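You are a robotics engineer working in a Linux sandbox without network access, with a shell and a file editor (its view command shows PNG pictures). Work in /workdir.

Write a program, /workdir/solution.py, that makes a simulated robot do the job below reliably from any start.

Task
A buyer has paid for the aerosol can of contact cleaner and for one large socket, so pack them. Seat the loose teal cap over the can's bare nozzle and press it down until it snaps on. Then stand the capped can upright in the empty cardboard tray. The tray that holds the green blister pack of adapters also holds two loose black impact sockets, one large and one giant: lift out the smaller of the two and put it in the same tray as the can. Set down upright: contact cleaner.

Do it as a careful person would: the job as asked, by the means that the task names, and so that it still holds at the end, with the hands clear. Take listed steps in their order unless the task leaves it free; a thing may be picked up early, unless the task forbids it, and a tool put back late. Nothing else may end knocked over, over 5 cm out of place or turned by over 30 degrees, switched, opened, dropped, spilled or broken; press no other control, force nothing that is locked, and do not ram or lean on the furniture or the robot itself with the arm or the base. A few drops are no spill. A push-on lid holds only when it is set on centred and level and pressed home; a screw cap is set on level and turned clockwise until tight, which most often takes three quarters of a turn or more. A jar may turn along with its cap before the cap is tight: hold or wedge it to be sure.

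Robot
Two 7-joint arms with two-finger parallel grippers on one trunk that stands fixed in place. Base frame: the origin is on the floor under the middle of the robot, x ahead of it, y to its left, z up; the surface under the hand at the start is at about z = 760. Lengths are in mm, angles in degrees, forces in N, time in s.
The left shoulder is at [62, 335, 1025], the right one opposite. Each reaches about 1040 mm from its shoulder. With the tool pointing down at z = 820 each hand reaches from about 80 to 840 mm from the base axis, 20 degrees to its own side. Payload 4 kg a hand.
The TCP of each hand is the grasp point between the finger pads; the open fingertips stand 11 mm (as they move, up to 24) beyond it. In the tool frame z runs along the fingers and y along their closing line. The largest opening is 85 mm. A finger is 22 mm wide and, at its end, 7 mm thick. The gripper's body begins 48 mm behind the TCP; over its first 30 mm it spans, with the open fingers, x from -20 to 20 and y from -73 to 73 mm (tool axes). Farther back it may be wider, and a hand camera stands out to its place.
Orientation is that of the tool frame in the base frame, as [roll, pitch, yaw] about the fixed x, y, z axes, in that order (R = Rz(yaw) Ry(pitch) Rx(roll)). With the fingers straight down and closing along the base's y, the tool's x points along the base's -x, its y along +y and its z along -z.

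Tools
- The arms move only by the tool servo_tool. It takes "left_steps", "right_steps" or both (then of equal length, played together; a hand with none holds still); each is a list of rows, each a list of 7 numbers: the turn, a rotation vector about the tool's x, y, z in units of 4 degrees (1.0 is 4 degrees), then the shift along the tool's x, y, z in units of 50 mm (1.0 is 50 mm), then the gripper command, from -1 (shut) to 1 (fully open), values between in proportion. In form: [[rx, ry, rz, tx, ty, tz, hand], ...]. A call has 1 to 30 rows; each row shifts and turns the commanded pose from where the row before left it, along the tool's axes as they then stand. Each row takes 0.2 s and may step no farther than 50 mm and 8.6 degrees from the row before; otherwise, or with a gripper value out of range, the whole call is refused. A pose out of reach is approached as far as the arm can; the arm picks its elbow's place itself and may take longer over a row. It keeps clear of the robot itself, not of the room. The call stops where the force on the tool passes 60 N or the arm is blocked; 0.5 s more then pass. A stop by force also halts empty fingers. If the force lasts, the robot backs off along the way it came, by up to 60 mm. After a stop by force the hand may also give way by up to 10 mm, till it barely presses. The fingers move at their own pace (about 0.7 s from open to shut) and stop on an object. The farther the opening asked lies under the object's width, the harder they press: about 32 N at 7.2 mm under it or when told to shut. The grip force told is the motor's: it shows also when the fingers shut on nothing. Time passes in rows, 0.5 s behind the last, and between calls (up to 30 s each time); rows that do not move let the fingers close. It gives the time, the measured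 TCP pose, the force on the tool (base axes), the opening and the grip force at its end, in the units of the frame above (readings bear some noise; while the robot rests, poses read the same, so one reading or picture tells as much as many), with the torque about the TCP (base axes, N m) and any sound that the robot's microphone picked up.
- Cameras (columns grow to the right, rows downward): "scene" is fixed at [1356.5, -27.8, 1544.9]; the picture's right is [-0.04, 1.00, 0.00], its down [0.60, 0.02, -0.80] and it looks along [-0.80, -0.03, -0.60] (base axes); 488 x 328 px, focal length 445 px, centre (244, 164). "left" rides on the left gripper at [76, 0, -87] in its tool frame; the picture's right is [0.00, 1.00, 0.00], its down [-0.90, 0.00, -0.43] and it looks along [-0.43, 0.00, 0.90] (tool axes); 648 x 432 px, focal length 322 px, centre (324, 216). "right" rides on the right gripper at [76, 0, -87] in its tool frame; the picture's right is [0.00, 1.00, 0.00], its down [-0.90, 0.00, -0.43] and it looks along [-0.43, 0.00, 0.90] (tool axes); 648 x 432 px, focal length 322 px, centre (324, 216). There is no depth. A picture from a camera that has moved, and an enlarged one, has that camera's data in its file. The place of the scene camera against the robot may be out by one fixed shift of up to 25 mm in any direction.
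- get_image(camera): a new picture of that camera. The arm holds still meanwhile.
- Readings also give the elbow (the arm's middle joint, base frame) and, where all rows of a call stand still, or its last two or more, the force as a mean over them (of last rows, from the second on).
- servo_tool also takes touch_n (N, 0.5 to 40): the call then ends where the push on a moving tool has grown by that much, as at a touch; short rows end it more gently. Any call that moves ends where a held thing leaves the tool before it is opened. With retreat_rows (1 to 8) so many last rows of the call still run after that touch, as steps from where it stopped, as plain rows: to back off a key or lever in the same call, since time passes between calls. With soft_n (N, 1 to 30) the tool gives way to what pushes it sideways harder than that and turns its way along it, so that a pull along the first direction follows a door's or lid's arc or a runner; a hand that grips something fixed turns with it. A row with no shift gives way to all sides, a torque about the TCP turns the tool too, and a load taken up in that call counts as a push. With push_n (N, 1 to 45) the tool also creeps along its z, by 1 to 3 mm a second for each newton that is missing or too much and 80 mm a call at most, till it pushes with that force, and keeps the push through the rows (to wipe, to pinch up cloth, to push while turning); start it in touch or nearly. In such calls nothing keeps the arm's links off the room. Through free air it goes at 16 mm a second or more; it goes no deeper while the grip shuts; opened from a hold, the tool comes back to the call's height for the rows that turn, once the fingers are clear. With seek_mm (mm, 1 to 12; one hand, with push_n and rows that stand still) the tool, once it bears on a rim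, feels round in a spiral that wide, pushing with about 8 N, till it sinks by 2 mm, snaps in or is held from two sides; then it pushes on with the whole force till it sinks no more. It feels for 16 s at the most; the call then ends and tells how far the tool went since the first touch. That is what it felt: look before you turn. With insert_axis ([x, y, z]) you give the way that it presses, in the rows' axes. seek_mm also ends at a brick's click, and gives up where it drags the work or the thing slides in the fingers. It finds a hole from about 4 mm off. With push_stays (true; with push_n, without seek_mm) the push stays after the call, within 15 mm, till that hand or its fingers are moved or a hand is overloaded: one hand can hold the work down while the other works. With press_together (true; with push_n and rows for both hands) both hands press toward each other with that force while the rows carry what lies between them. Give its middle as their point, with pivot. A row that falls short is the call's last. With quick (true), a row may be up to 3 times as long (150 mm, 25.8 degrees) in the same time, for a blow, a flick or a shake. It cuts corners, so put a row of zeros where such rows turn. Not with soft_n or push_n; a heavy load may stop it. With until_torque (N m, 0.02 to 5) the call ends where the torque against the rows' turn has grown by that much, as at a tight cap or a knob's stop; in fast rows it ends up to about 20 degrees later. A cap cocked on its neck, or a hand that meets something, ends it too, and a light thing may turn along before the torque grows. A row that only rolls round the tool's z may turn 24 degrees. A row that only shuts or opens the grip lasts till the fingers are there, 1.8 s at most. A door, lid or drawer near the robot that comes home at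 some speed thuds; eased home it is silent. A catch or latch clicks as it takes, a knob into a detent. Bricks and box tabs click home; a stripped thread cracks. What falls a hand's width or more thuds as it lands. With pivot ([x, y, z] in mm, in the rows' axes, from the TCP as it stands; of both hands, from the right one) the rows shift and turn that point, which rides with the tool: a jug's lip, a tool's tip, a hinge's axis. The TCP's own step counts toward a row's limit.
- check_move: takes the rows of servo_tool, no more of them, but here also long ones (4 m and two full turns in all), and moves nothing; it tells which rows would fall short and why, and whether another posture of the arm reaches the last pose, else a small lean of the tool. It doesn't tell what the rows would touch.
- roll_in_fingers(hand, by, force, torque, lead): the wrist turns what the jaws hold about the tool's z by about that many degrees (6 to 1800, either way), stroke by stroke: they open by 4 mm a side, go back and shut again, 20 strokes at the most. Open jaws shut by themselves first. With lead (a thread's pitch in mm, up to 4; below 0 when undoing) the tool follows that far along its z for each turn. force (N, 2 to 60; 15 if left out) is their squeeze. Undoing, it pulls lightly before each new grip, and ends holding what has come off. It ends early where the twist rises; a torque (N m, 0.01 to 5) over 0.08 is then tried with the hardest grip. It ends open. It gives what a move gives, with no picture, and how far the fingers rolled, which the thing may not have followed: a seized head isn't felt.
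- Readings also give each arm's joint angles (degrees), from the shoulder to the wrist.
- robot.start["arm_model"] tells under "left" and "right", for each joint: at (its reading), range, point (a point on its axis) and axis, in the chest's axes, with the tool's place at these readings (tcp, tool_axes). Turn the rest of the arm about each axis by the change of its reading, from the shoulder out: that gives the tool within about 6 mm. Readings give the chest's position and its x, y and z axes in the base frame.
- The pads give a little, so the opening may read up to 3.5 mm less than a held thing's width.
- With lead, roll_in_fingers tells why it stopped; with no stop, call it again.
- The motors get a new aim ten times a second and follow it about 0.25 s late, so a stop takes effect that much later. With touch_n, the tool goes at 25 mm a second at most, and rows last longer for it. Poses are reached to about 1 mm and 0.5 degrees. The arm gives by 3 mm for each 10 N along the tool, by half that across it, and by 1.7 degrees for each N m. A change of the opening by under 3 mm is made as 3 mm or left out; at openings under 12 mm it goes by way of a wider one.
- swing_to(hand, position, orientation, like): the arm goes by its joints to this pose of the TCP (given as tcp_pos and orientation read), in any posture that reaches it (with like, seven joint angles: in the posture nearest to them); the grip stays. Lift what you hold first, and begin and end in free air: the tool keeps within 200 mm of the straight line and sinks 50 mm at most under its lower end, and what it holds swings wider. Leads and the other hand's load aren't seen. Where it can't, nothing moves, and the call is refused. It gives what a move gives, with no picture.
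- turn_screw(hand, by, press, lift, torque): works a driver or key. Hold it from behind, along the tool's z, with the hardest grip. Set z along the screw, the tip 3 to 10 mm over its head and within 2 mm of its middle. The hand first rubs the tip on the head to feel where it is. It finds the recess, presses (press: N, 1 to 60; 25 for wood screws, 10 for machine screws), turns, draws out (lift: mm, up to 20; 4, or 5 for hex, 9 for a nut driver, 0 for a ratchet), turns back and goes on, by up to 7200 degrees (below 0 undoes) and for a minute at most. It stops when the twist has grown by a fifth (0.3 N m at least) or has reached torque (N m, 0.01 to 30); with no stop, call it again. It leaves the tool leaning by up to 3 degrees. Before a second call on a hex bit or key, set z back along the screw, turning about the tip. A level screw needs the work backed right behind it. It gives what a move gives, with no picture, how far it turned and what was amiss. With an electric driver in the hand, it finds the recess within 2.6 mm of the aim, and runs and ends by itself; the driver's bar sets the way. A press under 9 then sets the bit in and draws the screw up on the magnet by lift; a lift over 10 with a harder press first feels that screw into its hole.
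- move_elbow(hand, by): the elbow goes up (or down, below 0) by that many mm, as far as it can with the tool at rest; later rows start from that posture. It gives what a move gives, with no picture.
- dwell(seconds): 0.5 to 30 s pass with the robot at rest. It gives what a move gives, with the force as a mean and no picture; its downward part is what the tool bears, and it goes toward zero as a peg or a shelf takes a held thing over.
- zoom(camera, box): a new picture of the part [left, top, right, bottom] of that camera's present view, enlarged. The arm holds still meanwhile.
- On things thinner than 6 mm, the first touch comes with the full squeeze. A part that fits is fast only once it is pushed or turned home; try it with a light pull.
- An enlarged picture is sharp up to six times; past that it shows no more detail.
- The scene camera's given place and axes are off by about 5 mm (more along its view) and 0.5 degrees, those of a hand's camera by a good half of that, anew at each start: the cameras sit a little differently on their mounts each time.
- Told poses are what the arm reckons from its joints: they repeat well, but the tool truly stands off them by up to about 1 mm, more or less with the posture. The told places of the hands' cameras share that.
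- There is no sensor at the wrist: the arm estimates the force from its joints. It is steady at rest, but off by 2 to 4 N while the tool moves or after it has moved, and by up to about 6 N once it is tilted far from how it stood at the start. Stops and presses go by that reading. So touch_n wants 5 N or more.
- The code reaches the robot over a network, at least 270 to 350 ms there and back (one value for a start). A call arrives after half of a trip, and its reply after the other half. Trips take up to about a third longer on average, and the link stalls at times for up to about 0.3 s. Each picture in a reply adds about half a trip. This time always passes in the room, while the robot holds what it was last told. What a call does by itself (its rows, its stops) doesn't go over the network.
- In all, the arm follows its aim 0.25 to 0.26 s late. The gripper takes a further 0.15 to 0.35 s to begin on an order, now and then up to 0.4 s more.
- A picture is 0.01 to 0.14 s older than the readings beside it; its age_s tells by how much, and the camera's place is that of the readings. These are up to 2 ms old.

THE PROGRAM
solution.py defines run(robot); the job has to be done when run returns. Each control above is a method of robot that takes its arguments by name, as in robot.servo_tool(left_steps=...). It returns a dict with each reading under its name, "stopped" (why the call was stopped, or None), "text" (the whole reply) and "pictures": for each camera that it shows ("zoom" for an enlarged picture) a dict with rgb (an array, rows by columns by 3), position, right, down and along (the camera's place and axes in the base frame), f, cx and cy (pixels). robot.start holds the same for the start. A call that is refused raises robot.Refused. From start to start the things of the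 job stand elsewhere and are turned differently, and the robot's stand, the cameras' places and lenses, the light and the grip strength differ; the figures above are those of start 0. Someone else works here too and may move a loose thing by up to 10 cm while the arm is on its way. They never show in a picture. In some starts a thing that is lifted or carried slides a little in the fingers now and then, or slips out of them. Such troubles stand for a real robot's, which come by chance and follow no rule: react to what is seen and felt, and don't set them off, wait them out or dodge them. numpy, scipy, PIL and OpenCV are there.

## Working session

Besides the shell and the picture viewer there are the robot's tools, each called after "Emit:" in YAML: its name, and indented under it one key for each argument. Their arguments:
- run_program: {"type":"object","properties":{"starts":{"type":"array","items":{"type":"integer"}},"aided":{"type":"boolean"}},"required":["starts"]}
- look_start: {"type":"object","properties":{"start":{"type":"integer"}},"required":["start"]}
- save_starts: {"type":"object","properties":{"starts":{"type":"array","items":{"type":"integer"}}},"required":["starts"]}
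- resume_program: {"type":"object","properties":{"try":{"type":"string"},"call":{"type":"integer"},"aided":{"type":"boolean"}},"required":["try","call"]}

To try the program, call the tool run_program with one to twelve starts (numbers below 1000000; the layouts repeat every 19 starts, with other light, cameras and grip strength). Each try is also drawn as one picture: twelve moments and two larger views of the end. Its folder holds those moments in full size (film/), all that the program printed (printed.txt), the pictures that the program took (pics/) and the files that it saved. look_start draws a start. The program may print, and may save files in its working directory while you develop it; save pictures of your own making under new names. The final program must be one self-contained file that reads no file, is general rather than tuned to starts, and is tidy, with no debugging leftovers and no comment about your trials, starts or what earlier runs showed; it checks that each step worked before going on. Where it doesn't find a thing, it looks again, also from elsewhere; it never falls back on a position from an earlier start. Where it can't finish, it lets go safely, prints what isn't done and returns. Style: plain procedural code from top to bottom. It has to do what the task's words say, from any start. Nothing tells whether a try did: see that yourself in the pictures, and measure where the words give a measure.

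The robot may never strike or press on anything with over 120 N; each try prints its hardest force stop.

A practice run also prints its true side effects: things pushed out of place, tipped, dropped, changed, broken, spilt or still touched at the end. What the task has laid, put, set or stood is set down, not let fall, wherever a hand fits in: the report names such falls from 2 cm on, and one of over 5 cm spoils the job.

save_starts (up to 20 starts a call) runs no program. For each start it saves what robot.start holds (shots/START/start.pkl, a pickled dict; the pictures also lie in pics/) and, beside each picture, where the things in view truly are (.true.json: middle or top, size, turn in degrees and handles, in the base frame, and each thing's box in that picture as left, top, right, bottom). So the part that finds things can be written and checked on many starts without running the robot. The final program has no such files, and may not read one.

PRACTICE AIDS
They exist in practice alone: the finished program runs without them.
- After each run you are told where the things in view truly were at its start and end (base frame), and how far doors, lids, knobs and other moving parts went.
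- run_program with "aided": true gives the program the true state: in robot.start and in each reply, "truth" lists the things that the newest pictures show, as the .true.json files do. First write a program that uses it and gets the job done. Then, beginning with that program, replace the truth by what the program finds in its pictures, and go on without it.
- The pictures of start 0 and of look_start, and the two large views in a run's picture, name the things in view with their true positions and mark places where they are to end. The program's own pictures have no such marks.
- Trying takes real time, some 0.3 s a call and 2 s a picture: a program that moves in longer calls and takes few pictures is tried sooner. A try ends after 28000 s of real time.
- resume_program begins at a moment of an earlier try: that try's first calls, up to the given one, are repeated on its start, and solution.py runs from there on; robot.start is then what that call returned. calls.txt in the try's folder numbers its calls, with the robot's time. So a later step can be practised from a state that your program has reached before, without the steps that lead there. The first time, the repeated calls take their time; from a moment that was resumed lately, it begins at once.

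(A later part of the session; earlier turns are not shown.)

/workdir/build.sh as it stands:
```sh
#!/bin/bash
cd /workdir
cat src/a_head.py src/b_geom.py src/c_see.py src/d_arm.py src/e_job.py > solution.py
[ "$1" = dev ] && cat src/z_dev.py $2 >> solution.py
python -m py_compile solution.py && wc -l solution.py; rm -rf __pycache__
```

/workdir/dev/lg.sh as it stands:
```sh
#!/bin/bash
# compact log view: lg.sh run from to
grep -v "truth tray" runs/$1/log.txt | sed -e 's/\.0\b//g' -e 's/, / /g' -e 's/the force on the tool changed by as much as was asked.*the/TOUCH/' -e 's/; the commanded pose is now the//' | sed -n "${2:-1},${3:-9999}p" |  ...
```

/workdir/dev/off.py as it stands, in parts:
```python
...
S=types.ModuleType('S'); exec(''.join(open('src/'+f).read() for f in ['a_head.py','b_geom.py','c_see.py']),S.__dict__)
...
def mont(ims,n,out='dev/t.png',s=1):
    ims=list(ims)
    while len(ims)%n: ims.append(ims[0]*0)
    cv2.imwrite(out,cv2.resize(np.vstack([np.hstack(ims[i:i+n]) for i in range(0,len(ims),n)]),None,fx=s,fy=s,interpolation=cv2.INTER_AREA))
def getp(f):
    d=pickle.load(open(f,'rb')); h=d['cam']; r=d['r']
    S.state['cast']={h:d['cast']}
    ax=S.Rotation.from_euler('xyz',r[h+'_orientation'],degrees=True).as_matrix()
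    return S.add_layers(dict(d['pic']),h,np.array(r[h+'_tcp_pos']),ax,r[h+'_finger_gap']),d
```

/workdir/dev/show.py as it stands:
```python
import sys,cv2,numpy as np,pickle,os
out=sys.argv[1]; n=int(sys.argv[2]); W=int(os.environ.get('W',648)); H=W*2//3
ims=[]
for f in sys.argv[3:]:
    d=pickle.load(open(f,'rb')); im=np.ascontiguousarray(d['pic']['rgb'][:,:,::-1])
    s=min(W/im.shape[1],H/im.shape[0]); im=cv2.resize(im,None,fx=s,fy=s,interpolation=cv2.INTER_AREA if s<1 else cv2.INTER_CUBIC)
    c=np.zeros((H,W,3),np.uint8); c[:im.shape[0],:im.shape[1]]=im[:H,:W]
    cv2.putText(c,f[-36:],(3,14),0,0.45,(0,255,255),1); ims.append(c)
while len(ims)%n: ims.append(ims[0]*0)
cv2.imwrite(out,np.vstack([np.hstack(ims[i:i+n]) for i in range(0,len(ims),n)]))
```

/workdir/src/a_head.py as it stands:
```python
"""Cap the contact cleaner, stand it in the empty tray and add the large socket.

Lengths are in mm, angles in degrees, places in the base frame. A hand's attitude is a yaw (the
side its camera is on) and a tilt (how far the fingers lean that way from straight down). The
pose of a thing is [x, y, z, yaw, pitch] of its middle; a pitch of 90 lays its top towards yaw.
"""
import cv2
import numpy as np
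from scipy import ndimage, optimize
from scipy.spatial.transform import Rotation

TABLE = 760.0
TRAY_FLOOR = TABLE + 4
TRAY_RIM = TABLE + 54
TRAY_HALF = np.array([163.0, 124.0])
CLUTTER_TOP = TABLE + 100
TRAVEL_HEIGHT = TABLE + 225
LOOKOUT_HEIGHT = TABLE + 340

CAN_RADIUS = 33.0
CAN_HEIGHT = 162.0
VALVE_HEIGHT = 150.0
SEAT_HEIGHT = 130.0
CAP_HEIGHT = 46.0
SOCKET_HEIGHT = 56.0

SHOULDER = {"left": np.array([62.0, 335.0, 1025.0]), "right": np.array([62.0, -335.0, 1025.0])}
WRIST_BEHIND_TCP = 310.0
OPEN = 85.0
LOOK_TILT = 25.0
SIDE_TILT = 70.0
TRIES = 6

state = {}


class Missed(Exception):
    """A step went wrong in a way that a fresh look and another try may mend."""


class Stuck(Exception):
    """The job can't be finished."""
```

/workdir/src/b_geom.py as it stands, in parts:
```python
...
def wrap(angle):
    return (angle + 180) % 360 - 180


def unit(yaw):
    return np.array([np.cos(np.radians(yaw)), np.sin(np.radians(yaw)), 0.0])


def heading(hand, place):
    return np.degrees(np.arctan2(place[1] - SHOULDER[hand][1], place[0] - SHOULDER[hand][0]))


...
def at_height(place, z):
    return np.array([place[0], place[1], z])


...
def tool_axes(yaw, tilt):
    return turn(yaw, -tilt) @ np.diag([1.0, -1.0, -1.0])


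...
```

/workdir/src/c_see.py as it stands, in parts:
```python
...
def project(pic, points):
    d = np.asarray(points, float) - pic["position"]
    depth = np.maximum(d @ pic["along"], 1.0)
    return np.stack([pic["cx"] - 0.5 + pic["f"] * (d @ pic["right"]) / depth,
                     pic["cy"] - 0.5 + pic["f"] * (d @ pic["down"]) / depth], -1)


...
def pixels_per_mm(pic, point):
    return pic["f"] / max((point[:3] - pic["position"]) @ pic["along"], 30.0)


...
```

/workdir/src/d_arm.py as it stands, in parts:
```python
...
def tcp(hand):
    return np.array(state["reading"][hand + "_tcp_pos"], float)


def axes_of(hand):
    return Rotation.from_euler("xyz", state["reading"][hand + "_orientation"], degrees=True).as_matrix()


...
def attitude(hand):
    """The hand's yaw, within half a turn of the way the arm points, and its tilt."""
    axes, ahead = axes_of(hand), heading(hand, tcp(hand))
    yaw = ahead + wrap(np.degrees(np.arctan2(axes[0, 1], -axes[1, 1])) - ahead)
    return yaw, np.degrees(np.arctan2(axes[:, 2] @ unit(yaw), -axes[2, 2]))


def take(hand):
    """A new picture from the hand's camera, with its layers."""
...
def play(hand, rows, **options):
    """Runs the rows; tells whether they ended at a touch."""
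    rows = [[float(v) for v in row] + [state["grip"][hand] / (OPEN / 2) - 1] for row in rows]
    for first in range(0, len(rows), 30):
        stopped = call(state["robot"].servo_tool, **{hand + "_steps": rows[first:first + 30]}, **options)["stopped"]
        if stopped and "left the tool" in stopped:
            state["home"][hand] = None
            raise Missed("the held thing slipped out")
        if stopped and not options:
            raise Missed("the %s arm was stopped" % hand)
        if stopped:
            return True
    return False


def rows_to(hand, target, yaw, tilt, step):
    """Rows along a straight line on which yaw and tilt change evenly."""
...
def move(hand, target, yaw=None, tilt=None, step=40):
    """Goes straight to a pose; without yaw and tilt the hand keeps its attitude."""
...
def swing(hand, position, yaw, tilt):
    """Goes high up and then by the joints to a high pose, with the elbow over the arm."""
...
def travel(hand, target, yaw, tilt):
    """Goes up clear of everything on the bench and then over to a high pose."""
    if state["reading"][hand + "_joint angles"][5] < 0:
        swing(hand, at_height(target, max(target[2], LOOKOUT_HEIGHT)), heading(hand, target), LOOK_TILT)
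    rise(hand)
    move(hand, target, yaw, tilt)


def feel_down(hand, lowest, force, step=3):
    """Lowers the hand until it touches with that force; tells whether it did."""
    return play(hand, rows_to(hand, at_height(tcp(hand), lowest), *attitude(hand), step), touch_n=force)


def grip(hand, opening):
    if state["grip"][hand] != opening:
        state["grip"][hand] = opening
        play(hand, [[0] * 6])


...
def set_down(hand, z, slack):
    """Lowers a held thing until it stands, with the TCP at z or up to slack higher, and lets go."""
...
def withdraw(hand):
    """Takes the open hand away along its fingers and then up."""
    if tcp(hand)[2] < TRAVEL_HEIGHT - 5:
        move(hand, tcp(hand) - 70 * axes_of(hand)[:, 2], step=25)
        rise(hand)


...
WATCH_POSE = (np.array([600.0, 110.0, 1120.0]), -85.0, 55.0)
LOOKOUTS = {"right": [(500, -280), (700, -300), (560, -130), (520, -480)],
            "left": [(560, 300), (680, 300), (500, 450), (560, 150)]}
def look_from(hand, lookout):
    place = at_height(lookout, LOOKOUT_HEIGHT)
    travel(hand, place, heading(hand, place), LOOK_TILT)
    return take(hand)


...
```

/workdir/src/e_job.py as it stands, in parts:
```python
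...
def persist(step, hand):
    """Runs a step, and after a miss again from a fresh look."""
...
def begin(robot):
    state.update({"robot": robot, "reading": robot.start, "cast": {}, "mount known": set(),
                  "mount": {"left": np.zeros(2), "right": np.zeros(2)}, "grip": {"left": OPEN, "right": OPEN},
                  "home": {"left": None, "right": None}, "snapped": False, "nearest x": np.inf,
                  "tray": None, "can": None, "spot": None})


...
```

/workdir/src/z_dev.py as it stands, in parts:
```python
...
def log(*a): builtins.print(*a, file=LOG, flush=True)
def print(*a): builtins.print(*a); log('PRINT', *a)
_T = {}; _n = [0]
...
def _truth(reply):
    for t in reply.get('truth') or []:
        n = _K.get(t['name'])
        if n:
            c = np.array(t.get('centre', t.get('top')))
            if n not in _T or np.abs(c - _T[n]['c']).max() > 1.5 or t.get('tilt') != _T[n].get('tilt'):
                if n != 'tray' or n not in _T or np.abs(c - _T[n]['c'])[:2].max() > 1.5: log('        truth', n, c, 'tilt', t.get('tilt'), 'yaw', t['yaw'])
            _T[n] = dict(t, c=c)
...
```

Emit:
resume_program:
  try: "010_start13"
  call: 162
  aided: true

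```text
start 13: the program crashed; ended at 338 s after 25 calls; force stops 0; side effects: socket large tipped; picture: runs/011_start13/film.png
truly, at the start (base frame, mm): contact cleaner can middle [410.0, -85.0, 841.0], turned -79.0 degrees; sold tray top [750.0, -260.0, 764.0], turned -90.0 degrees; large impact socket middle [587.0, 325.0, 792.0], turned -52.0 degrees; sliding t-bar middle [554.0, 234.0, 838.0], turned 175.0 degrees; socket middle [418.0, 161.0, 794.0], turned -21.0 degrees; sliding head middle [567.0, 233.0, 838.0], slid to 0.0 (shut -171.0, open 197.0); impact socket middle [430.0, 86.0, 794.0], turned -34.0 degrees; socket middle [487.0, 180.0, 796.0], turned -86.0 degrees; impact socket middle [520.0, 105.0, 796.0], turned -4.0 degrees; impact socket middle [547.0, 166.0, 795.0], turned -17.0 degrees; drive adapter middle [637.0, 201.0, 827.0], turned -6.0 degrees; heavy socket tray middle [551.0, 118.0, 790.0], turned -90.0 degrees; impact socket middle [598.0, 186.0, 790.0], turned -59.0 degrees; impact socket middle [613.0, 74.0, 794.0], turned -57.0 degrees; impact socket middle [637.0, 136.0, 794.0], turned -26.0 degrees; lid middle [460.0, -250.0, 783.0], turned -90.0 degrees
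truly, at the end (base frame, mm): contact cleaner can middle [826.0, -257.0, 844.0], turned -164.0 degrees; sold tray top [763.0, -262.0, 764.0], turned -90.0 degrees; large impact socket middle [567.0, -328.0, 790.0], turned 85.0 degrees; sold tray middle [763.0, -262.0, 787.0], turned -90.0 degrees; impact socket middle [613.0, 74.0, 794.0], turned -57.0 degrees; lid middle [826.0, -258.0, 916.0], turned -151.0 degrees; drive adapter middle [637.0, 201.0, 827.0], turned -6.0 degrees; sliding head middle [567.0, 233.0, 838.0], slid to 0.0 (shut -171.0, open 197.0); impact socket middle [520.0, 105.0, 796.0], turned -4.0 degrees; impact socket middle [699.0, 63.0, 794.0], turned -71.0 degrees; sliding t-bar middle [554.0, 234.0, 838.0], turned 175.0 degrees; impact socket middle [430.0, 86.0, 794.0], turned -34.0 degrees; socket middle [824.0, -62.0, 780.0], turned 3.0 degrees; impact socket middle [637.0, 136.0, 794.0], turned -26.0 degrees; impact socket middle [547.0, 166.0, 795.0], turned -17.0 degrees; heavy socket tray middle [551.0, 118.0, 790.0], turned -90.0 degrees
truly, parts that move: sliding head slides from -171 (shut) to 197 (open) mm: 0 at the start, 0 to 0 on the way, 0 at the end
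Traceback (most recent call last):
  File "solution.py", line 1008, in run
    t=_T['tray']['c']; a=np.array([t[0]-80,t[1],860]); move('right',a,heading('right',a),0,step=20)
                                                       ~~~~^^^^^^^^^^^^^^^^^^^^^^^^^^^^^^^^^^^^^^^^
  File "solution.py", line 446, in move
    play(hand, rows_to(hand, target, yaw, tilt, step))
    ~~~~^^^^^^^^^^^^^^^^^^^^^^^^^^^^^^^^^^^^^^^^^^^^^^
  File "solution.py", line 420, in play
    raise Missed("the held thing slipped out")
<run_path>.Missed: the held thing slipped out
```

```bash
cd /workdir && dev/lg.sh 011_start13 | tail -14 | cut -c1-150; W=430 python dev/show.py /tmp/a.png 3 runs/011_start13/p00[1-9]*.pkl
```

```text
    t316.7 r [474 -201.5 985] [71 25.3] F [-1.8 1.2 -0.1] gap 85.1 0 J [-34 20 -45 106 -11 48 70] el 1421  
    t319.6 r [389.9 -208.3 984.9] [20.8 25] F [-0.4 1 -0.8] gap 85.1 0.1 J [-31 -6 -45 129 -13 31 15] el 1443  
    t324 r [405.5 -109.1 985.1] [-38.5 25.3] F [-0.7 1.3 -3.4] gap 85.1 0.1 J [-81 -36 -102 103 -14 57 -59] el 1364  
    t326.8 r [483.7 -172.3 984.9] [-5 -0.4] F [-0.9 2 1.2] gap 85.1 0.1 J [-129 -30 -127 88 -25 74 0] el 1384  
    t328.5 r [484.8 -173 859.3] [-5.2 -0.4] F [-1.1 -0.3 -1] gap 85.1 0.1 J [-133 -39 -134 99 -33 56 7] el 1346  
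    t331 r [483.9 -171.1 789.2] [-5.2 -0.3] F [0.4 2.5 -0.6] gap 85.1 0.1 J [-136 -46 -139 103 -40 47 12] el 1316  
    t333.3 r [483.9 -171.9 789.5] [-5.2 -0.2] F [1.4 -0.5 -0.5] gap 55.7 17.6 J [-136 -46 -138 103 -40 47 12] el 1316  
        truth sock [ 484. -171.  790.] tilt 91 yaw 175
    t335.9 r [484 -171 859.8] [-5.2 -0.4] F [-0.8 0.3 -7.7] gap 55.7 18.1 J [-133 -39 -133 100 -34 56 7] el 1347  
        truth sock [ 484. -170.  860.] tilt 91 yaw 175
    t337.4 r [543.6 -200 860.2] [-1.4 -0.4] F [-0.5 0.7 -0.5] gap 49.7 0 J [-142 -44 -136 89 -33 61 13] el 1326  the held thing left the tool 
        truth can [ 826. -257.  844.] tilt 0 yaw -164
        truth sock [ 568. -297.  790.] tilt 92 yaw -85
        truth lid [ 826. -258.  916.] tilt 0 yaw -151
```

View /tmp/a.png

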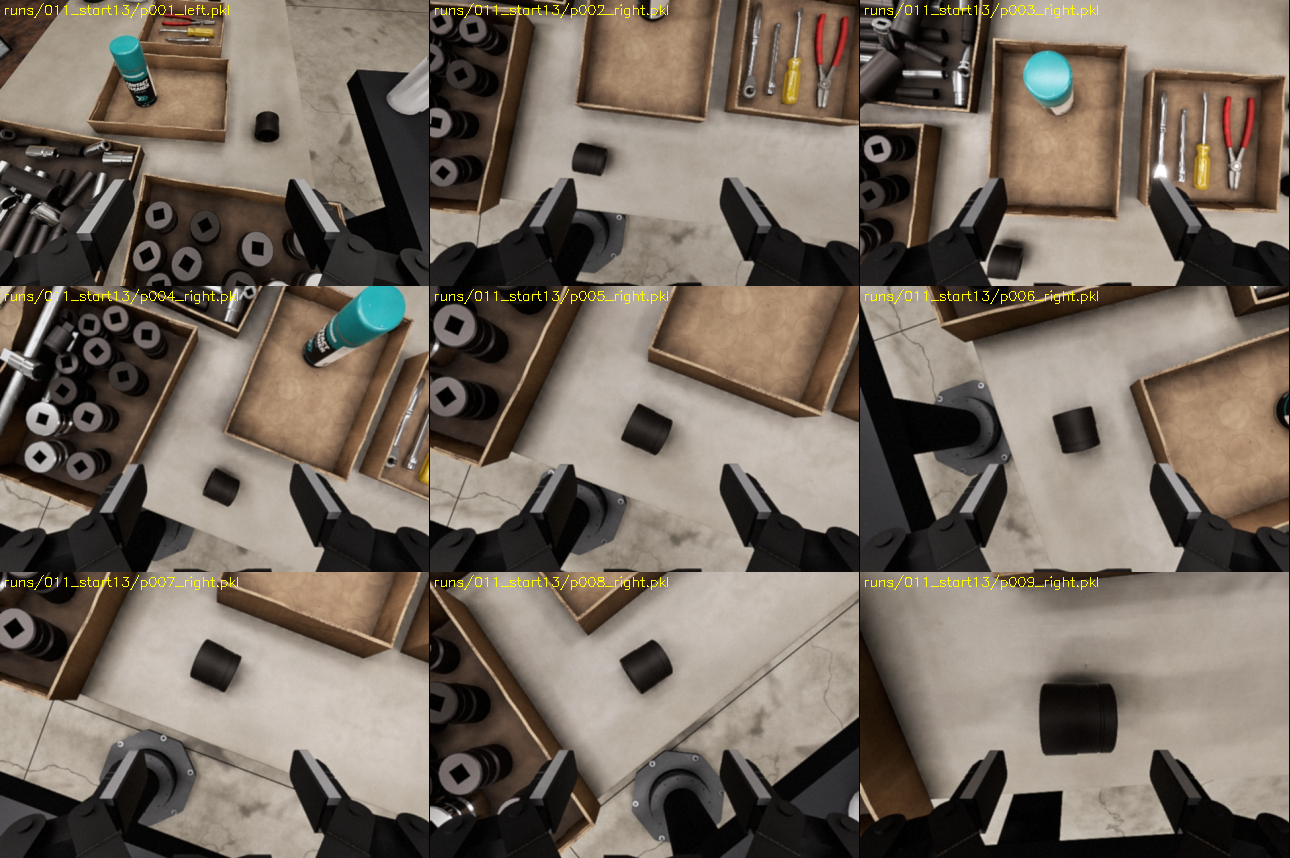

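```bash
cd /workdir && tail -2 runs/011_start13/calls.txt; python - <<'E'
p='/workdir/src/d_arm.py'; s=open(p).read()
s=s.replace('''    if state["reading"][hand + "_joint angles"][5] < 0:
''','''    joints = state["reading"][hand + "_joint angles"]
    if joints[5] < 0 or abs(joints[2]) > 70:
''')
open(p,'w').write(s)
E
cat > dev/e1.py <<'E'
def run(robot):
    begin(robot); _truth(robot.start)
    state['mount known']={'left','right'}
    state['grip']['right']=50; grip('right',85)
    for k in range(6):
      try:
        grip('right',85); look_from('right',LOOKOUTS['right'][0]); take('left')
        c=_T['sock']['c']; log(_T['sock']); t=_T['tray']['c']
        if abs(c[0]-t[0])<140 and abs(c[1]-t[1])<100: break
        yaw=heading('right',c); travel('right',at_height(c,TRAVEL_HEIGHT)-32*unit(yaw),yaw,25); take('right')
        yaw=heading('right',c)+wrap(2*(_T['sock']['yaw']+90-heading('right',c)))/2
        travel('right',at_height(c,TRAVEL_HEIGHT),yaw,0); move('right',at_height(c,860)); take('right')
        feel_down('right',789,9,5); grip('right',48); take('right')
        move('right',at_height(c,860),step=15)
        a=np.array([t[0]-80,t[1],860]); move('right',a,heading('right',a),0,step=20)
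        set_down('right',793,10); withdraw('right'); take('right')
      except Missed as m: print(m)
    look_from('right',t-[50,0,0]); c=_T['sock']['c']; yaw=heading('right',c); travel('right',at_height(c,TRAVEL_HEIGHT)-32*unit(yaw),yaw,25); take('right')
E
./build.sh dev dev/e1.py
```

```text
186 335.9 s servo_tool
187 337.4 s servo_tool
1013 solution.py
```

Emit:
resume_program:
  try: "011_start13"
  call: 187
  aided: true

```text
start 13: the program ran to its end; ended at 358 s after 10 calls; force stops 0; side effects: socket large tipped; large impact socket was let fall 5 cm into its place; picture: runs/012_start13/film.png
truly, at the start (base frame, mm): contact cleaner can middle [410.0, -85.0, 841.0], turned -79.0 degrees; sold tray top [750.0, -260.0, 764.0], turned -90.0 degrees; large impact socket middle [587.0, 325.0, 792.0], turned -52.0 degrees; sliding t-bar middle [554.0, 234.0, 838.0], turned 175.0 degrees; socket middle [418.0, 161.0, 794.0], turned -21.0 degrees; sliding head middle [567.0, 233.0, 838.0], slid to 0.0 (shut -171.0, open 197.0); impact socket middle [430.0, 86.0, 794.0], turned -34.0 degrees; socket middle [487.0, 180.0, 796.0], turned -86.0 degrees; impact socket middle [520.0, 105.0, 796.0], turned -4.0 degrees; impact socket middle [547.0, 166.0, 795.0], turned -17.0 degrees; drive adapter middle [637.0, 201.0, 827.0], turned -6.0 degrees; heavy socket tray middle [551.0, 118.0, 790.0], turned -90.0 degrees; impact socket middle [598.0, 186.0, 790.0], turned -59.0 degrees; impact socket middle [613.0, 74.0, 794.0], turned -57.0 degrees; impact socket middle [637.0, 136.0, 794.0], turned -26.0 degrees; lid middle [460.0, -250.0, 783.0], turned -90.0 degrees
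truly, at the end (base frame, mm): contact cleaner can middle [815.0, -256.0, 844.0], turned -164.0 degrees; sold tray top [750.0, -260.0, 764.0], turned -90.0 degrees; large impact socket middle [694.0, -206.0, 794.0], turned -178.0 degrees; lid middle [815.0, -257.0, 916.0], turned -152.0 degrees; sold tray middle [750.0, -260.0, 787.0], turned -90.0 degrees; socket middle [824.0, -62.0, 780.0], turned 3.0 degrees; drive adapter middle [637.0, 201.0, 827.0], turned -6.0 degrees; sliding head middle [567.0, 233.0, 838.0], slid to 0.0 (shut -171.0, open 197.0); sliding t-bar middle [554.0, 234.0, 838.0], turned 175.0 degrees; deep socket middle [879.0, -77.0, 791.0], turned 7.0 degrees; impact socket middle [613.0, 74.0, 794.0], turned -57.0 degrees; impact socket middle [637.0, 136.0, 794.0], turned -26.0 degrees; impact socket middle [520.0, 105.0, 796.0], turned -4.0 degrees; impact socket middle [547.0, 166.0, 795.0], turned -17.0 degrees; impact socket middle [699.0, 63.0, 794.0], turned -71.0 degrees; impact socket middle [598.0, 186.0, 790.0], turned -59.0 degrees
truly, parts that move: sliding head slides from -171 (shut) to 197 (open) mm: 0 at the start, 0 to 0 on the way, 0 at the end
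```

```bash
cd /workdir && dev/lg.sh 012_start13 | cut -c1-150 | head; sed -n '180,200p' runs/012_start13/calls.txt | tr '\n' ';';  python dev/show.py /tmp/a.png 2 runs/012_start13/p00[24]*.pkl
```

```text
        truth can [ 815. -256.  844.] tilt 0 yaw -164
        truth sock [ 670. -257.  859.] tilt 93 yaw -173
        truth lid [ 815. -257.  916.] tilt 0 yaw -152
    t340.9 r [670.6 -259.8 860.5] [7 0.2] F [-0.1 -0.4 0.7] gap 85.1 0 J [-159 -55 -140 62 -33 73 22] el 1262  
        truth sock [ 694. -206.  794.] tilt 92 yaw -178
    t342.9 r [669.9 -259.6 1060.4] [7 0.3] F [0.4 2.5 0.7] gap 85.1 0.1 J [-165 -49 -140 34 -30 103 14] el 1300  
    t350.7 r [499.9 -280.7 1100] [7.1 25] F [-1.3 0.4 -0.1] gap 85.1 0.1 J [-22 2 -28 101 0 53 1] el 1445  
    t351.9 r [500 -279.1 1100.2] [7.1 25.1] F [-1.6 1.3 -0.2] gap 85.1 0.1 J [-22 2 -28 101 1 53 0] el 1444  
{'name': 'large impact socket' 'centre': [694 -206 794] 'size': [60 60 56] 'yaw': -178 'tilt': 92 'foot_top_z': [751 836] 'c': array([ 694. -206.  794
    t355.3 r [699.9 -260 1098.9] [7.1 24.8] F [-2.2 1.7 -1.4] gap 85.1 0.1 J [-7 30 -25 64 16 64 -8] el 1389  
180 326.8 s servo_tool;181 328.5 s servo_tool;182 328.9 s get_image;183 331.0 s servo_tool;184 333.3 s servo_tool;185 333.7 s get_image;186 335.9 s servo_tool;187 339.1 s servo_tool;188 340.9 s servo_tool;189 342.9 s servo_tool;190 350.7 s swing_to;191 351.9 s servo_tool;192 352.3 s get_image;193 353.0 s get_image;194 355.3 s servo_tool;195 355.7 s get_image;196 357.7 s servo_tool;197 358.0 s get_image;
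```

View /tmp/a.png

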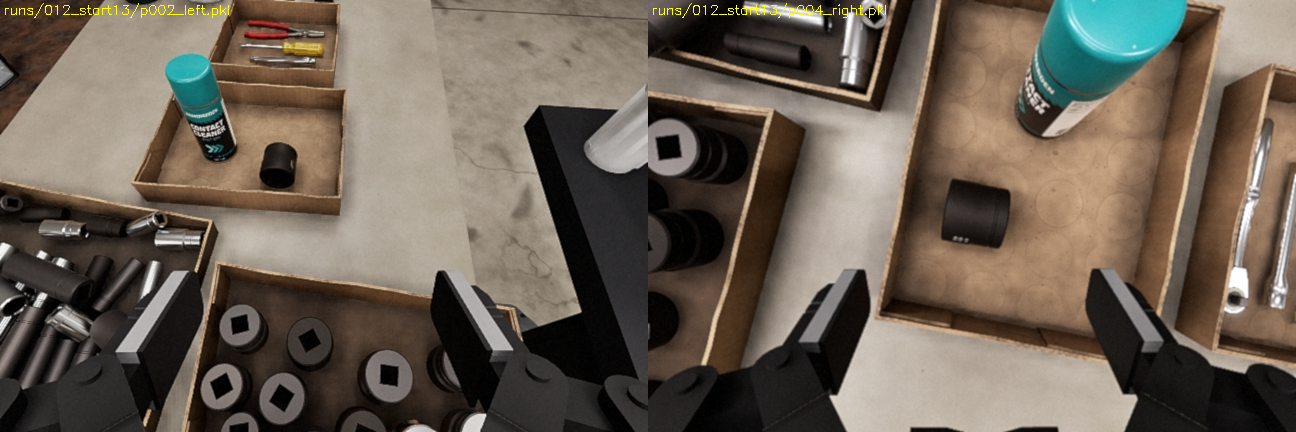

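```bash
cd /workdir && cat > dev/crop.py <<'E'
from off import *
name=sys.argv[1]; ims=[]; g=float(sys.argv[2]); half=float(sys.argv[3])
for f in sys.argv[4:]:
    pic,d=getp(f); c=d['T'][name]['c']; px=S.project(pic,c); r=half*S.pixels_per_mm(pic,c)
    M=np.array([[r/105,0,px[0]-r],[0,r/105,px[1]-r]])
    im=cv2.warpAffine(np.ascontiguousarray(pic['rgb'][...,::-1]),M,(210,210),flags=cv2.INTER_CUBIC|cv2.WARP_INVERSE_MAP)
    im=(255*(im/255.)**g*(1.0 if g==1 else 1.5)).clip(0,255).astype(np.uint8)
    cv2.putText(im,f[5:8]+f[-14:-4].replace('/',''),(2,12),0,.4,(0,255,255)); ims.append(im)
mont(ims,6,'/tmp/a.png')
E
python dev/crop.py sock 0.6 60 runs/011_start13/p00[1245789]*.pkl runs/012_start13/p00[24]*.pkl runs/010_start1/p05[34]*.pkl runs/010_start1/p057*.pkl
```

```text
(no output)
```

View /tmp/a.png

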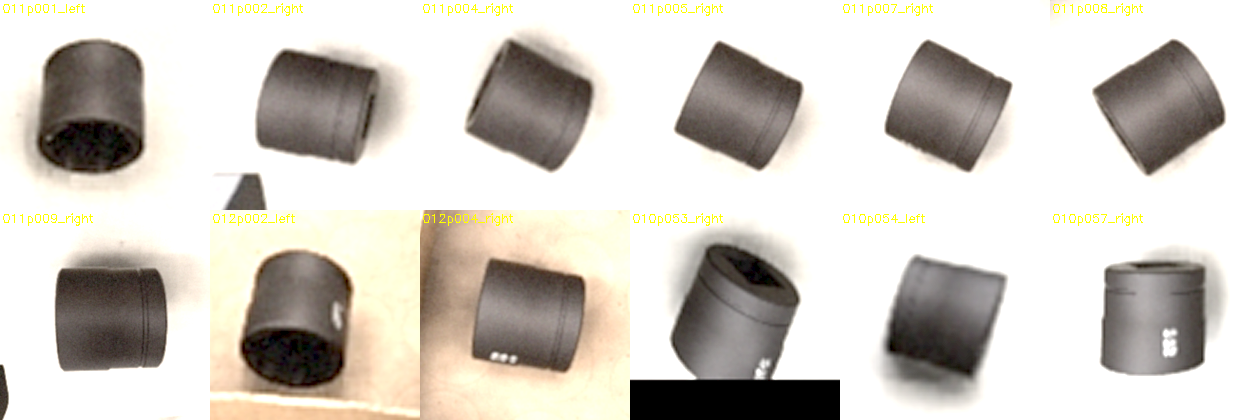

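```bash
cd /workdir && python - <<'E'
p='src/d_arm.py'; s=open(p).read()
s=s.replace("if stopped and not options:",'if stopped and "touch_n" not in options:')
s=s.replace('''def feel_down(hand, lowest, force, step=3):
    """Lowers the hand until it touches with that force; tells whether it did."""
    return play(hand, rows_to(hand, at_height(tcp(hand), lowest), *attitude(hand), step), touch_n=force)
''','''def feel_to(hand, target, force, step=3):
    """Moves the hand until it touches with that force; tells whether it did."""
    return play(hand, rows_to(hand, target, *attitude(hand), step), touch_n=force)


def feel_down(hand, lowest, force, step=3):
    return feel_to(hand, at_height(tcp(hand), lowest), force, step)
''')
open(p,'w').write(s)
E
cat > dev/e2.py <<'E'
def tip(c, yaw, ahead, ask):
    ready = c - 70 * tool_axes(yaw, 55)[:, 2]
    travel("right", at_height(ready, TRAVEL_HEIGHT), yaw, 55)
    move("right", ready); take('right')
    feel_to("right", c, 9, 5)
    grip('right', ask)
    edge = at_height(c + ahead * unit(yaw), TABLE)
    play("right", [[0, -7.5 / 4, 0, 0, 0, 0]] * 12, pivot=list(axes_of('right').T @ (edge - tcp('right'))))
    set_down("right", TABLE + ahead, 0)
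    withdraw('right')
def looks(n):
    look_from('right', LOOKOUTS['right'][0]); take('left'); c=_T[n]['c']; log('LOOKS',_T[n])
    for aside,off in ((0,32),(40,130)):
        yaw=heading('right',c)+aside
        travel('right',at_height(c,TRAVEL_HEIGHT)-off*unit(yaw),yaw,25); take('right')
def bring(c, yaw, ask, aim, yaw2):
    travel('right',at_height(c,TRAVEL_HEIGHT),yaw,0); move('right',c+[0,0,70]); take('right'); feel_down('right',c[2],9,5); grip('right',ask)
    move('right',c+[0,0,20]); move('right',at_height(aim,c[2]+20),yaw2,0); set_down('right',c[2],0); withdraw('right')
def run(robot):
    begin(robot); _truth(robot.start)
    swing("right", at_height(LOOKOUTS["right"][0], LOOKOUT_HEIGHT), 0, LOOK_TILT); swing("left", *WATCH_POSE); take('left')
    look_from('right', LOOKOUTS['right'][0])
    c=_T['lid']['c']; bring(c, 0, 58, [c[0],-600], 0); looks('lid')
    for ahead in (33,23,33,23):
        tip(_T['lid']['c'], 90, ahead, 57); looks('lid')
    persist(cap_the_can,'right'); looks('lid')
    tip(_T['lid']['c'], -90, 33, 50); looks('can')
    c=_T['can']['c']; bring(c, 90, 50, c, 20); looks('can')
    c=_T['can']['c']; bring(c, 20, 50, c, 90); looks('can')
    tip(_T['lid']['c'], 90, 153, 50); looks('can')
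E
./build.sh dev dev/e2.py
```

```text
1029 solution.py
```

Emit:
run_program:
  starts: [4]
  aided: true

```text
start 4: the program crashed; ended at 52 s after 28 calls; force stops 0; side effects: none; picture: runs/013_start4/film.png
truly, at the start (base frame, mm): contact cleaner can middle [524.0, -252.0, 841.0], turned -136.0 degrees; sold tray top [850.0, -360.0, 764.0], turned -90.0 degrees; large impact socket middle [687.0, 225.0, 792.0], turned -52.0 degrees; impact socket middle [530.0, -14.0, 794.0], turned -34.0 degrees; socket middle [518.0, 61.0, 794.0], turned -21.0 degrees; impact socket middle [620.0, 5.0, 796.0], turned -4.0 degrees; socket middle [587.0, 80.0, 796.0], turned -86.0 degrees; sliding t-bar middle [654.0, 134.0, 838.0], turned 175.0 degrees; sliding head middle [667.0, 133.0, 838.0], slid to 0.0 (shut -171.0, open 197.0); impact socket middle [647.0, 66.0, 795.0], turned -17.0 degrees; heavy socket tray middle [651.0, 19.0, 790.0], turned -90.0 degrees; drive adapter middle [737.0, 101.0, 827.0], turned -6.0 degrees; impact socket middle [713.0, -26.0, 794.0], turned -57.0 degrees; impact socket middle [698.0, 86.0, 790.0], turned -59.0 degrees; impact socket middle [737.0, 36.0, 794.0], turned -26.0 degrees; extension bar middle [694.0, 122.0, 774.0], turned 178.0 degrees
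truly, at the end (base frame, mm): contact cleaner can middle [524.0, -252.0, 841.0], turned -136.0 degrees; sold tray top [850.0, -360.0, 764.0], turned -90.0 degrees; large impact socket middle [687.0, 225.0, 792.0], turned -52.0 degrees; lid middle [561.0, -600.0, 783.0], turned -90.0 degrees; sliding t-bar middle [654.0, 134.0, 838.0], turned 175.0 degrees; sliding head middle [667.0, 133.0, 838.0], slid to 0.0 (shut -171.0, open 197.0); drive adapter middle [737.0, 101.0, 827.0], turned -6.0 degrees; socket middle [587.0, 80.0, 796.0], turned -86.0 degrees; impact socket middle [647.0, 66.0, 795.0], turned -17.0 degrees; flat screwdriver middle [845.0, -660.0, 776.0], turned 0.0 degrees; socket middle [518.0, 61.0, 794.0], turned -21.0 degrees; impact socket middle [620.0, 5.0, 796.0], turned -4.0 degrees; impact socket middle [698.0, 86.0, 790.0], turned -59.0 degrees; extension bar middle [835.0, -620.0, 771.0], turned 0.0 degrees; impact socket middle [530.0, -14.0, 794.0], turned -34.0 degrees; giant impact socket middle [611.0, 264.0, 806.0], turned -122.0 degrees
truly, parts that move: sliding head slides from -171 (shut) to 197 (open) mm: 0 at the start, 0 to 0 on the way, 0 at the end; pliers handle turns from 0 (shut) to 32 (open) degrees: 0.8 at the start, 0.8 to 0.8 on the way, 0.8 at the end
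Traceback (most recent call last):
  File "solution.py", line 1024, in run
    tip(_T['lid']['c'], 90, ahead, 57); looks('lid')
    ~~~^^^^^^^^^^^^^^^^^^^^^^^^^^^^^^^
  File "solution.py", line 1002, in tip
    travel("right", at_height(ready, TRAVEL_HEIGHT), yaw, 55)
    ~~~~~~^^^^^^^^^^^^^^^^^^^^^^^^^^^^^^^^^^^^^^^^^^^^^^^^^^^
  File "solution.py", line 479, in travel
    move(hand, target, yaw, tilt)
    ~~~~^^^^^^^^^^^^^^^^^^^^^^^^^
  File "solution.py", line 450, in move
    raise Missed("the %s hand can't reach its aim" % hand)
<run_path>.Missed: the right hand can't reach its aim
```

```bash
cd /workdir && sed -i "s/tip(_T\['lid'\]\['c'\], 90, ahead, 57)/tip(_T['lid']['c'], 70, ahead, 57)/; s/\[c\[0\],-600\]/[c[0]-30,-620]/" dev/e2.py && ./build.sh dev dev/e2.py
```

```text
1029 solution.py
```

Emit:
run_program:
  starts: [4]
  aided: true

```text
start 4: the program ran to its end; ended at 367 s after 211 calls; force stops 0; side effects: none; picture: runs/014_start4/film.png
truly, at the start (base frame, mm): contact cleaner can middle [524.0, -252.0, 841.0], turned -136.0 degrees; sold tray top [850.0, -360.0, 764.0], turned -90.0 degrees; large impact socket middle [687.0, 225.0, 792.0], turned -52.0 degrees; impact socket middle [530.0, -14.0, 794.0], turned -34.0 degrees; socket middle [518.0, 61.0, 794.0], turned -21.0 degrees; impact socket middle [620.0, 5.0, 796.0], turned -4.0 degrees; socket middle [587.0, 80.0, 796.0], turned -86.0 degrees; sliding t-bar middle [654.0, 134.0, 838.0], turned 175.0 degrees; sliding head middle [667.0, 133.0, 838.0], slid to 0.0 (shut -171.0, open 197.0); impact socket middle [647.0, 66.0, 795.0], turned -17.0 degrees; heavy socket tray middle [651.0, 19.0, 790.0], turned -90.0 degrees; drive adapter middle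 [737.0, 101.0, 827.0], turned -6.0 degrees; impact socket middle [713.0, -26.0, 794.0], turned -57.0 degrees; impact socket middle [698.0, 86.0, 790.0], turned -59.0 degrees; impact socket middle [737.0, 36.0, 794.0], turned -26.0 degrees; extension bar middle [694.0, 122.0, 774.0], turned 178.0 degrees
truly, at the end (base frame, mm): contact cleaner can middle [524.0, -250.0, 841.0], turned -135.0 degrees; sold tray top [854.0, -359.0, 764.0], turned -90.0 degrees; large impact socket middle [687.0, 225.0, 792.0], turned -52.0 degrees; lid middle [524.0, -250.0, 912.0], turned -86.0 degrees; sliding t-bar middle [654.0, 134.0, 838.0], turned 175.0 degrees; sliding head middle [667.0, 133.0, 838.0], slid to 0.0 (shut -171.0, open 197.0); drive adapter middle [737.0, 101.0, 827.0], turned -6.0 degrees; socket middle [587.0, 80.0, 796.0], turned -86.0 degrees; impact socket middle [647.0, 66.0, 795.0], turned -17.0 degrees; socket middle [518.0, 61.0, 794.0], turned -21.0 degrees; impact socket middle [620.0, 5.0, 796.0], turned -4.0 degrees; impact socket middle [698.0, 86.0, 790.0], turned -59.0 degrees; impact socket middle [530.0, -14.0, 794.0], turned -34.0 degrees; giant impact socket middle [611.0, 264.0, 806.0], turned -122.0 degrees; impact socket middle [737.0, 36.0, 794.0], turned -26.0 degrees; heavy socket tray middle [651.0, 19.0, 790.0], turned -90.0 degrees
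truly, parts that move: sliding head slides from -171 (shut) to 197 (open) mm: 0 at the start, 0 to 0 on the way, 0 at the end
```

```bash
cd /workdir && dev/lg.sh 014_start4 | grep "TOUCH\|LOOKS\|truth tray" | sed -e "s/{'name'.*'centre'://; s/'size.*'yaw'//; s/'foot.*//; s/gap.*J/J/" | cut -c1-130 | head -40; cd runs/014_start4; ls p*.pkl | wc -l; cd ../..; python dev/crop.py lid 1 70 runs/014_start4/p0{04,05,06,07,09,10,11,12,14,15,16,17,19,20,21,22,24,25}*.pkl
```

```text
    t30.6 r [529.9 -620.4 781.6] [-0.1 -0.1] F [0.7 -0.8 0.4] J [-30 49 3 83 -4 49 34] el 1300  TOUCH  
LOOKS  [530 -620 783] : -95 'tilt': 0 
    t64.2 r [549.5 -565.8 790.7] [70.1 -35.1] F [2.7 -0.6 0.6] J [-3 54 7 83 35 57 55] el 1272  TOUCH  
LOOKS  [549 -566 792] : -20 'tilt': 90 
    t96.6 r [567.3 -514.2 783.1] [69.9 -34.8] F [2.1 -1.7 1.3] J [7 56 16 80 24 58 58] el 1257  TOUCH  
LOOKS  [568 -513 783] : 57 'tilt': 180 
    t130 r [587.9 -460.4 792.3] [69.7 -34.8] F [2.5 -1.9 -0.7] J [18 59 28 75 10 62 65] el 1236  TOUCH  
LOOKS  [588 -462 792] : -20 'tilt': 90 
    t162.3 r [607.5 -409.6 783.7] [69.8 -35] F [2.4 -0.7 1.5] J [26 66 40 68 -4 68 70] el 1196  TOUCH  
LOOKS  [608 -410 783] : -99 'tilt': 0 
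    t215.7 r [524.4 -251.5 920.4] [10.1 0] F [1.5 -1.6 1.1] J [22 29 19 93 -11 59 11] el 1391 : TOUCH 
LOOKS  [524 -251 912] : -88 'tilt': 0 
    t252.5 r [524.1 -437.1 793.6] [-89.9 -35] F [-0.2 1.1 -0.4] J [-48 57 -30 84 -6 60 -59] el 1255  TOUCH  
LOOKS  [522 -366 793] : 180 'tilt': 90 
    t291.4 r [522.3 -365.6 792.8] [20 0.1] F [-0.2 -0.8 -1.3] J [-6 40 -2 102 2 38 23] el 1349  TOUCH  
LOOKS  [523 -365 793] : 110 'tilt': 90 
    t321.6 r [523.8 -364.6 792.8] [89.9 -0.1] F [-0.1 1.3 -3.2] J [-15 41 -16 101 16 40 80] el 1341  TOUCH  
LOOKS  [523 -365 793] : -180 'tilt': 90 
    t352.8 r [523.4 -250.8 912.1] [89.9 -34.9] F [2.5 -2.8 -0.7] J [26 40 -4 84 33 77 46] el 1344  TOUCH  
LOOKS  [524 -250 841] : -135 'tilt': 0 
61
```

View /tmp/a.png

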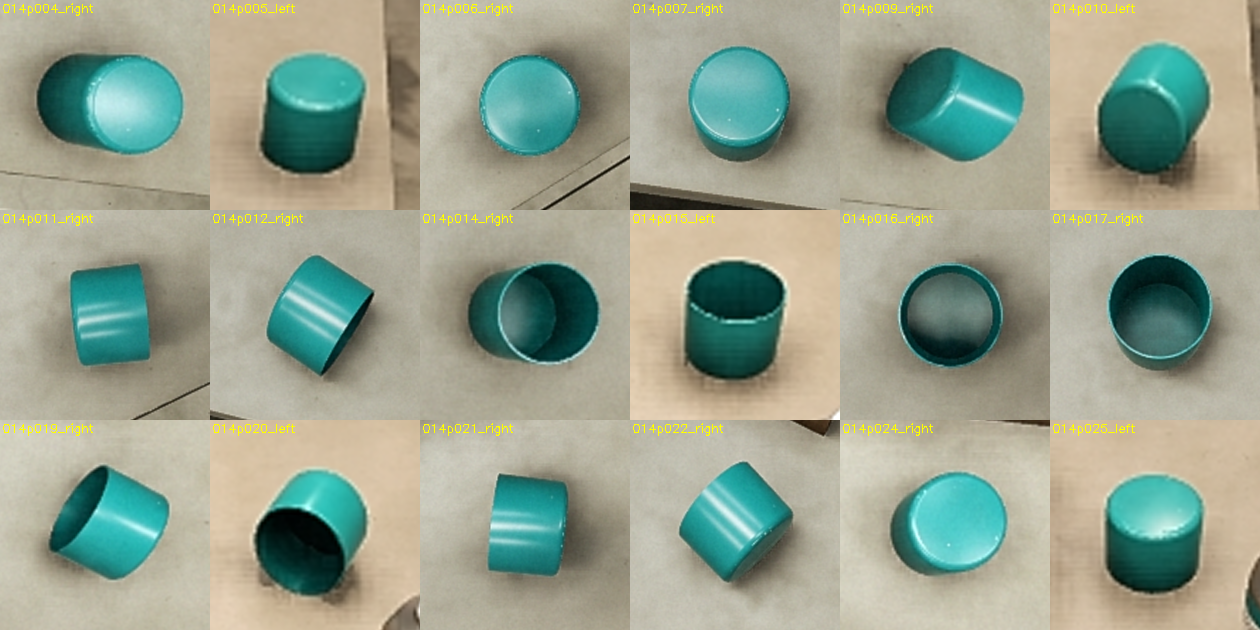

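```bash
cd /workdir && ls runs/014_start4/p0[3-6]*.pkl | sed 's/.*p0//' | tr '\n' ' ' | sed 's/.pkl//g'; python dev/crop.py can 1 130 runs/014_start4/p0{43,44,45,46,47,48,49,50,51,52,55,57}*.pkl
```

```text
30_left 31_right 32_right 33_right 34_left 35_right 36_right 37_left 38_right 39_left 40_right 41_right 42_right 43_right 44_left 45_right 46_right 47_right 48_right 49_left 50_right 51_right 52_right 53_right 54_left 55_right 56_right 57_right 58_right 59_left 60_right 61_right 
```

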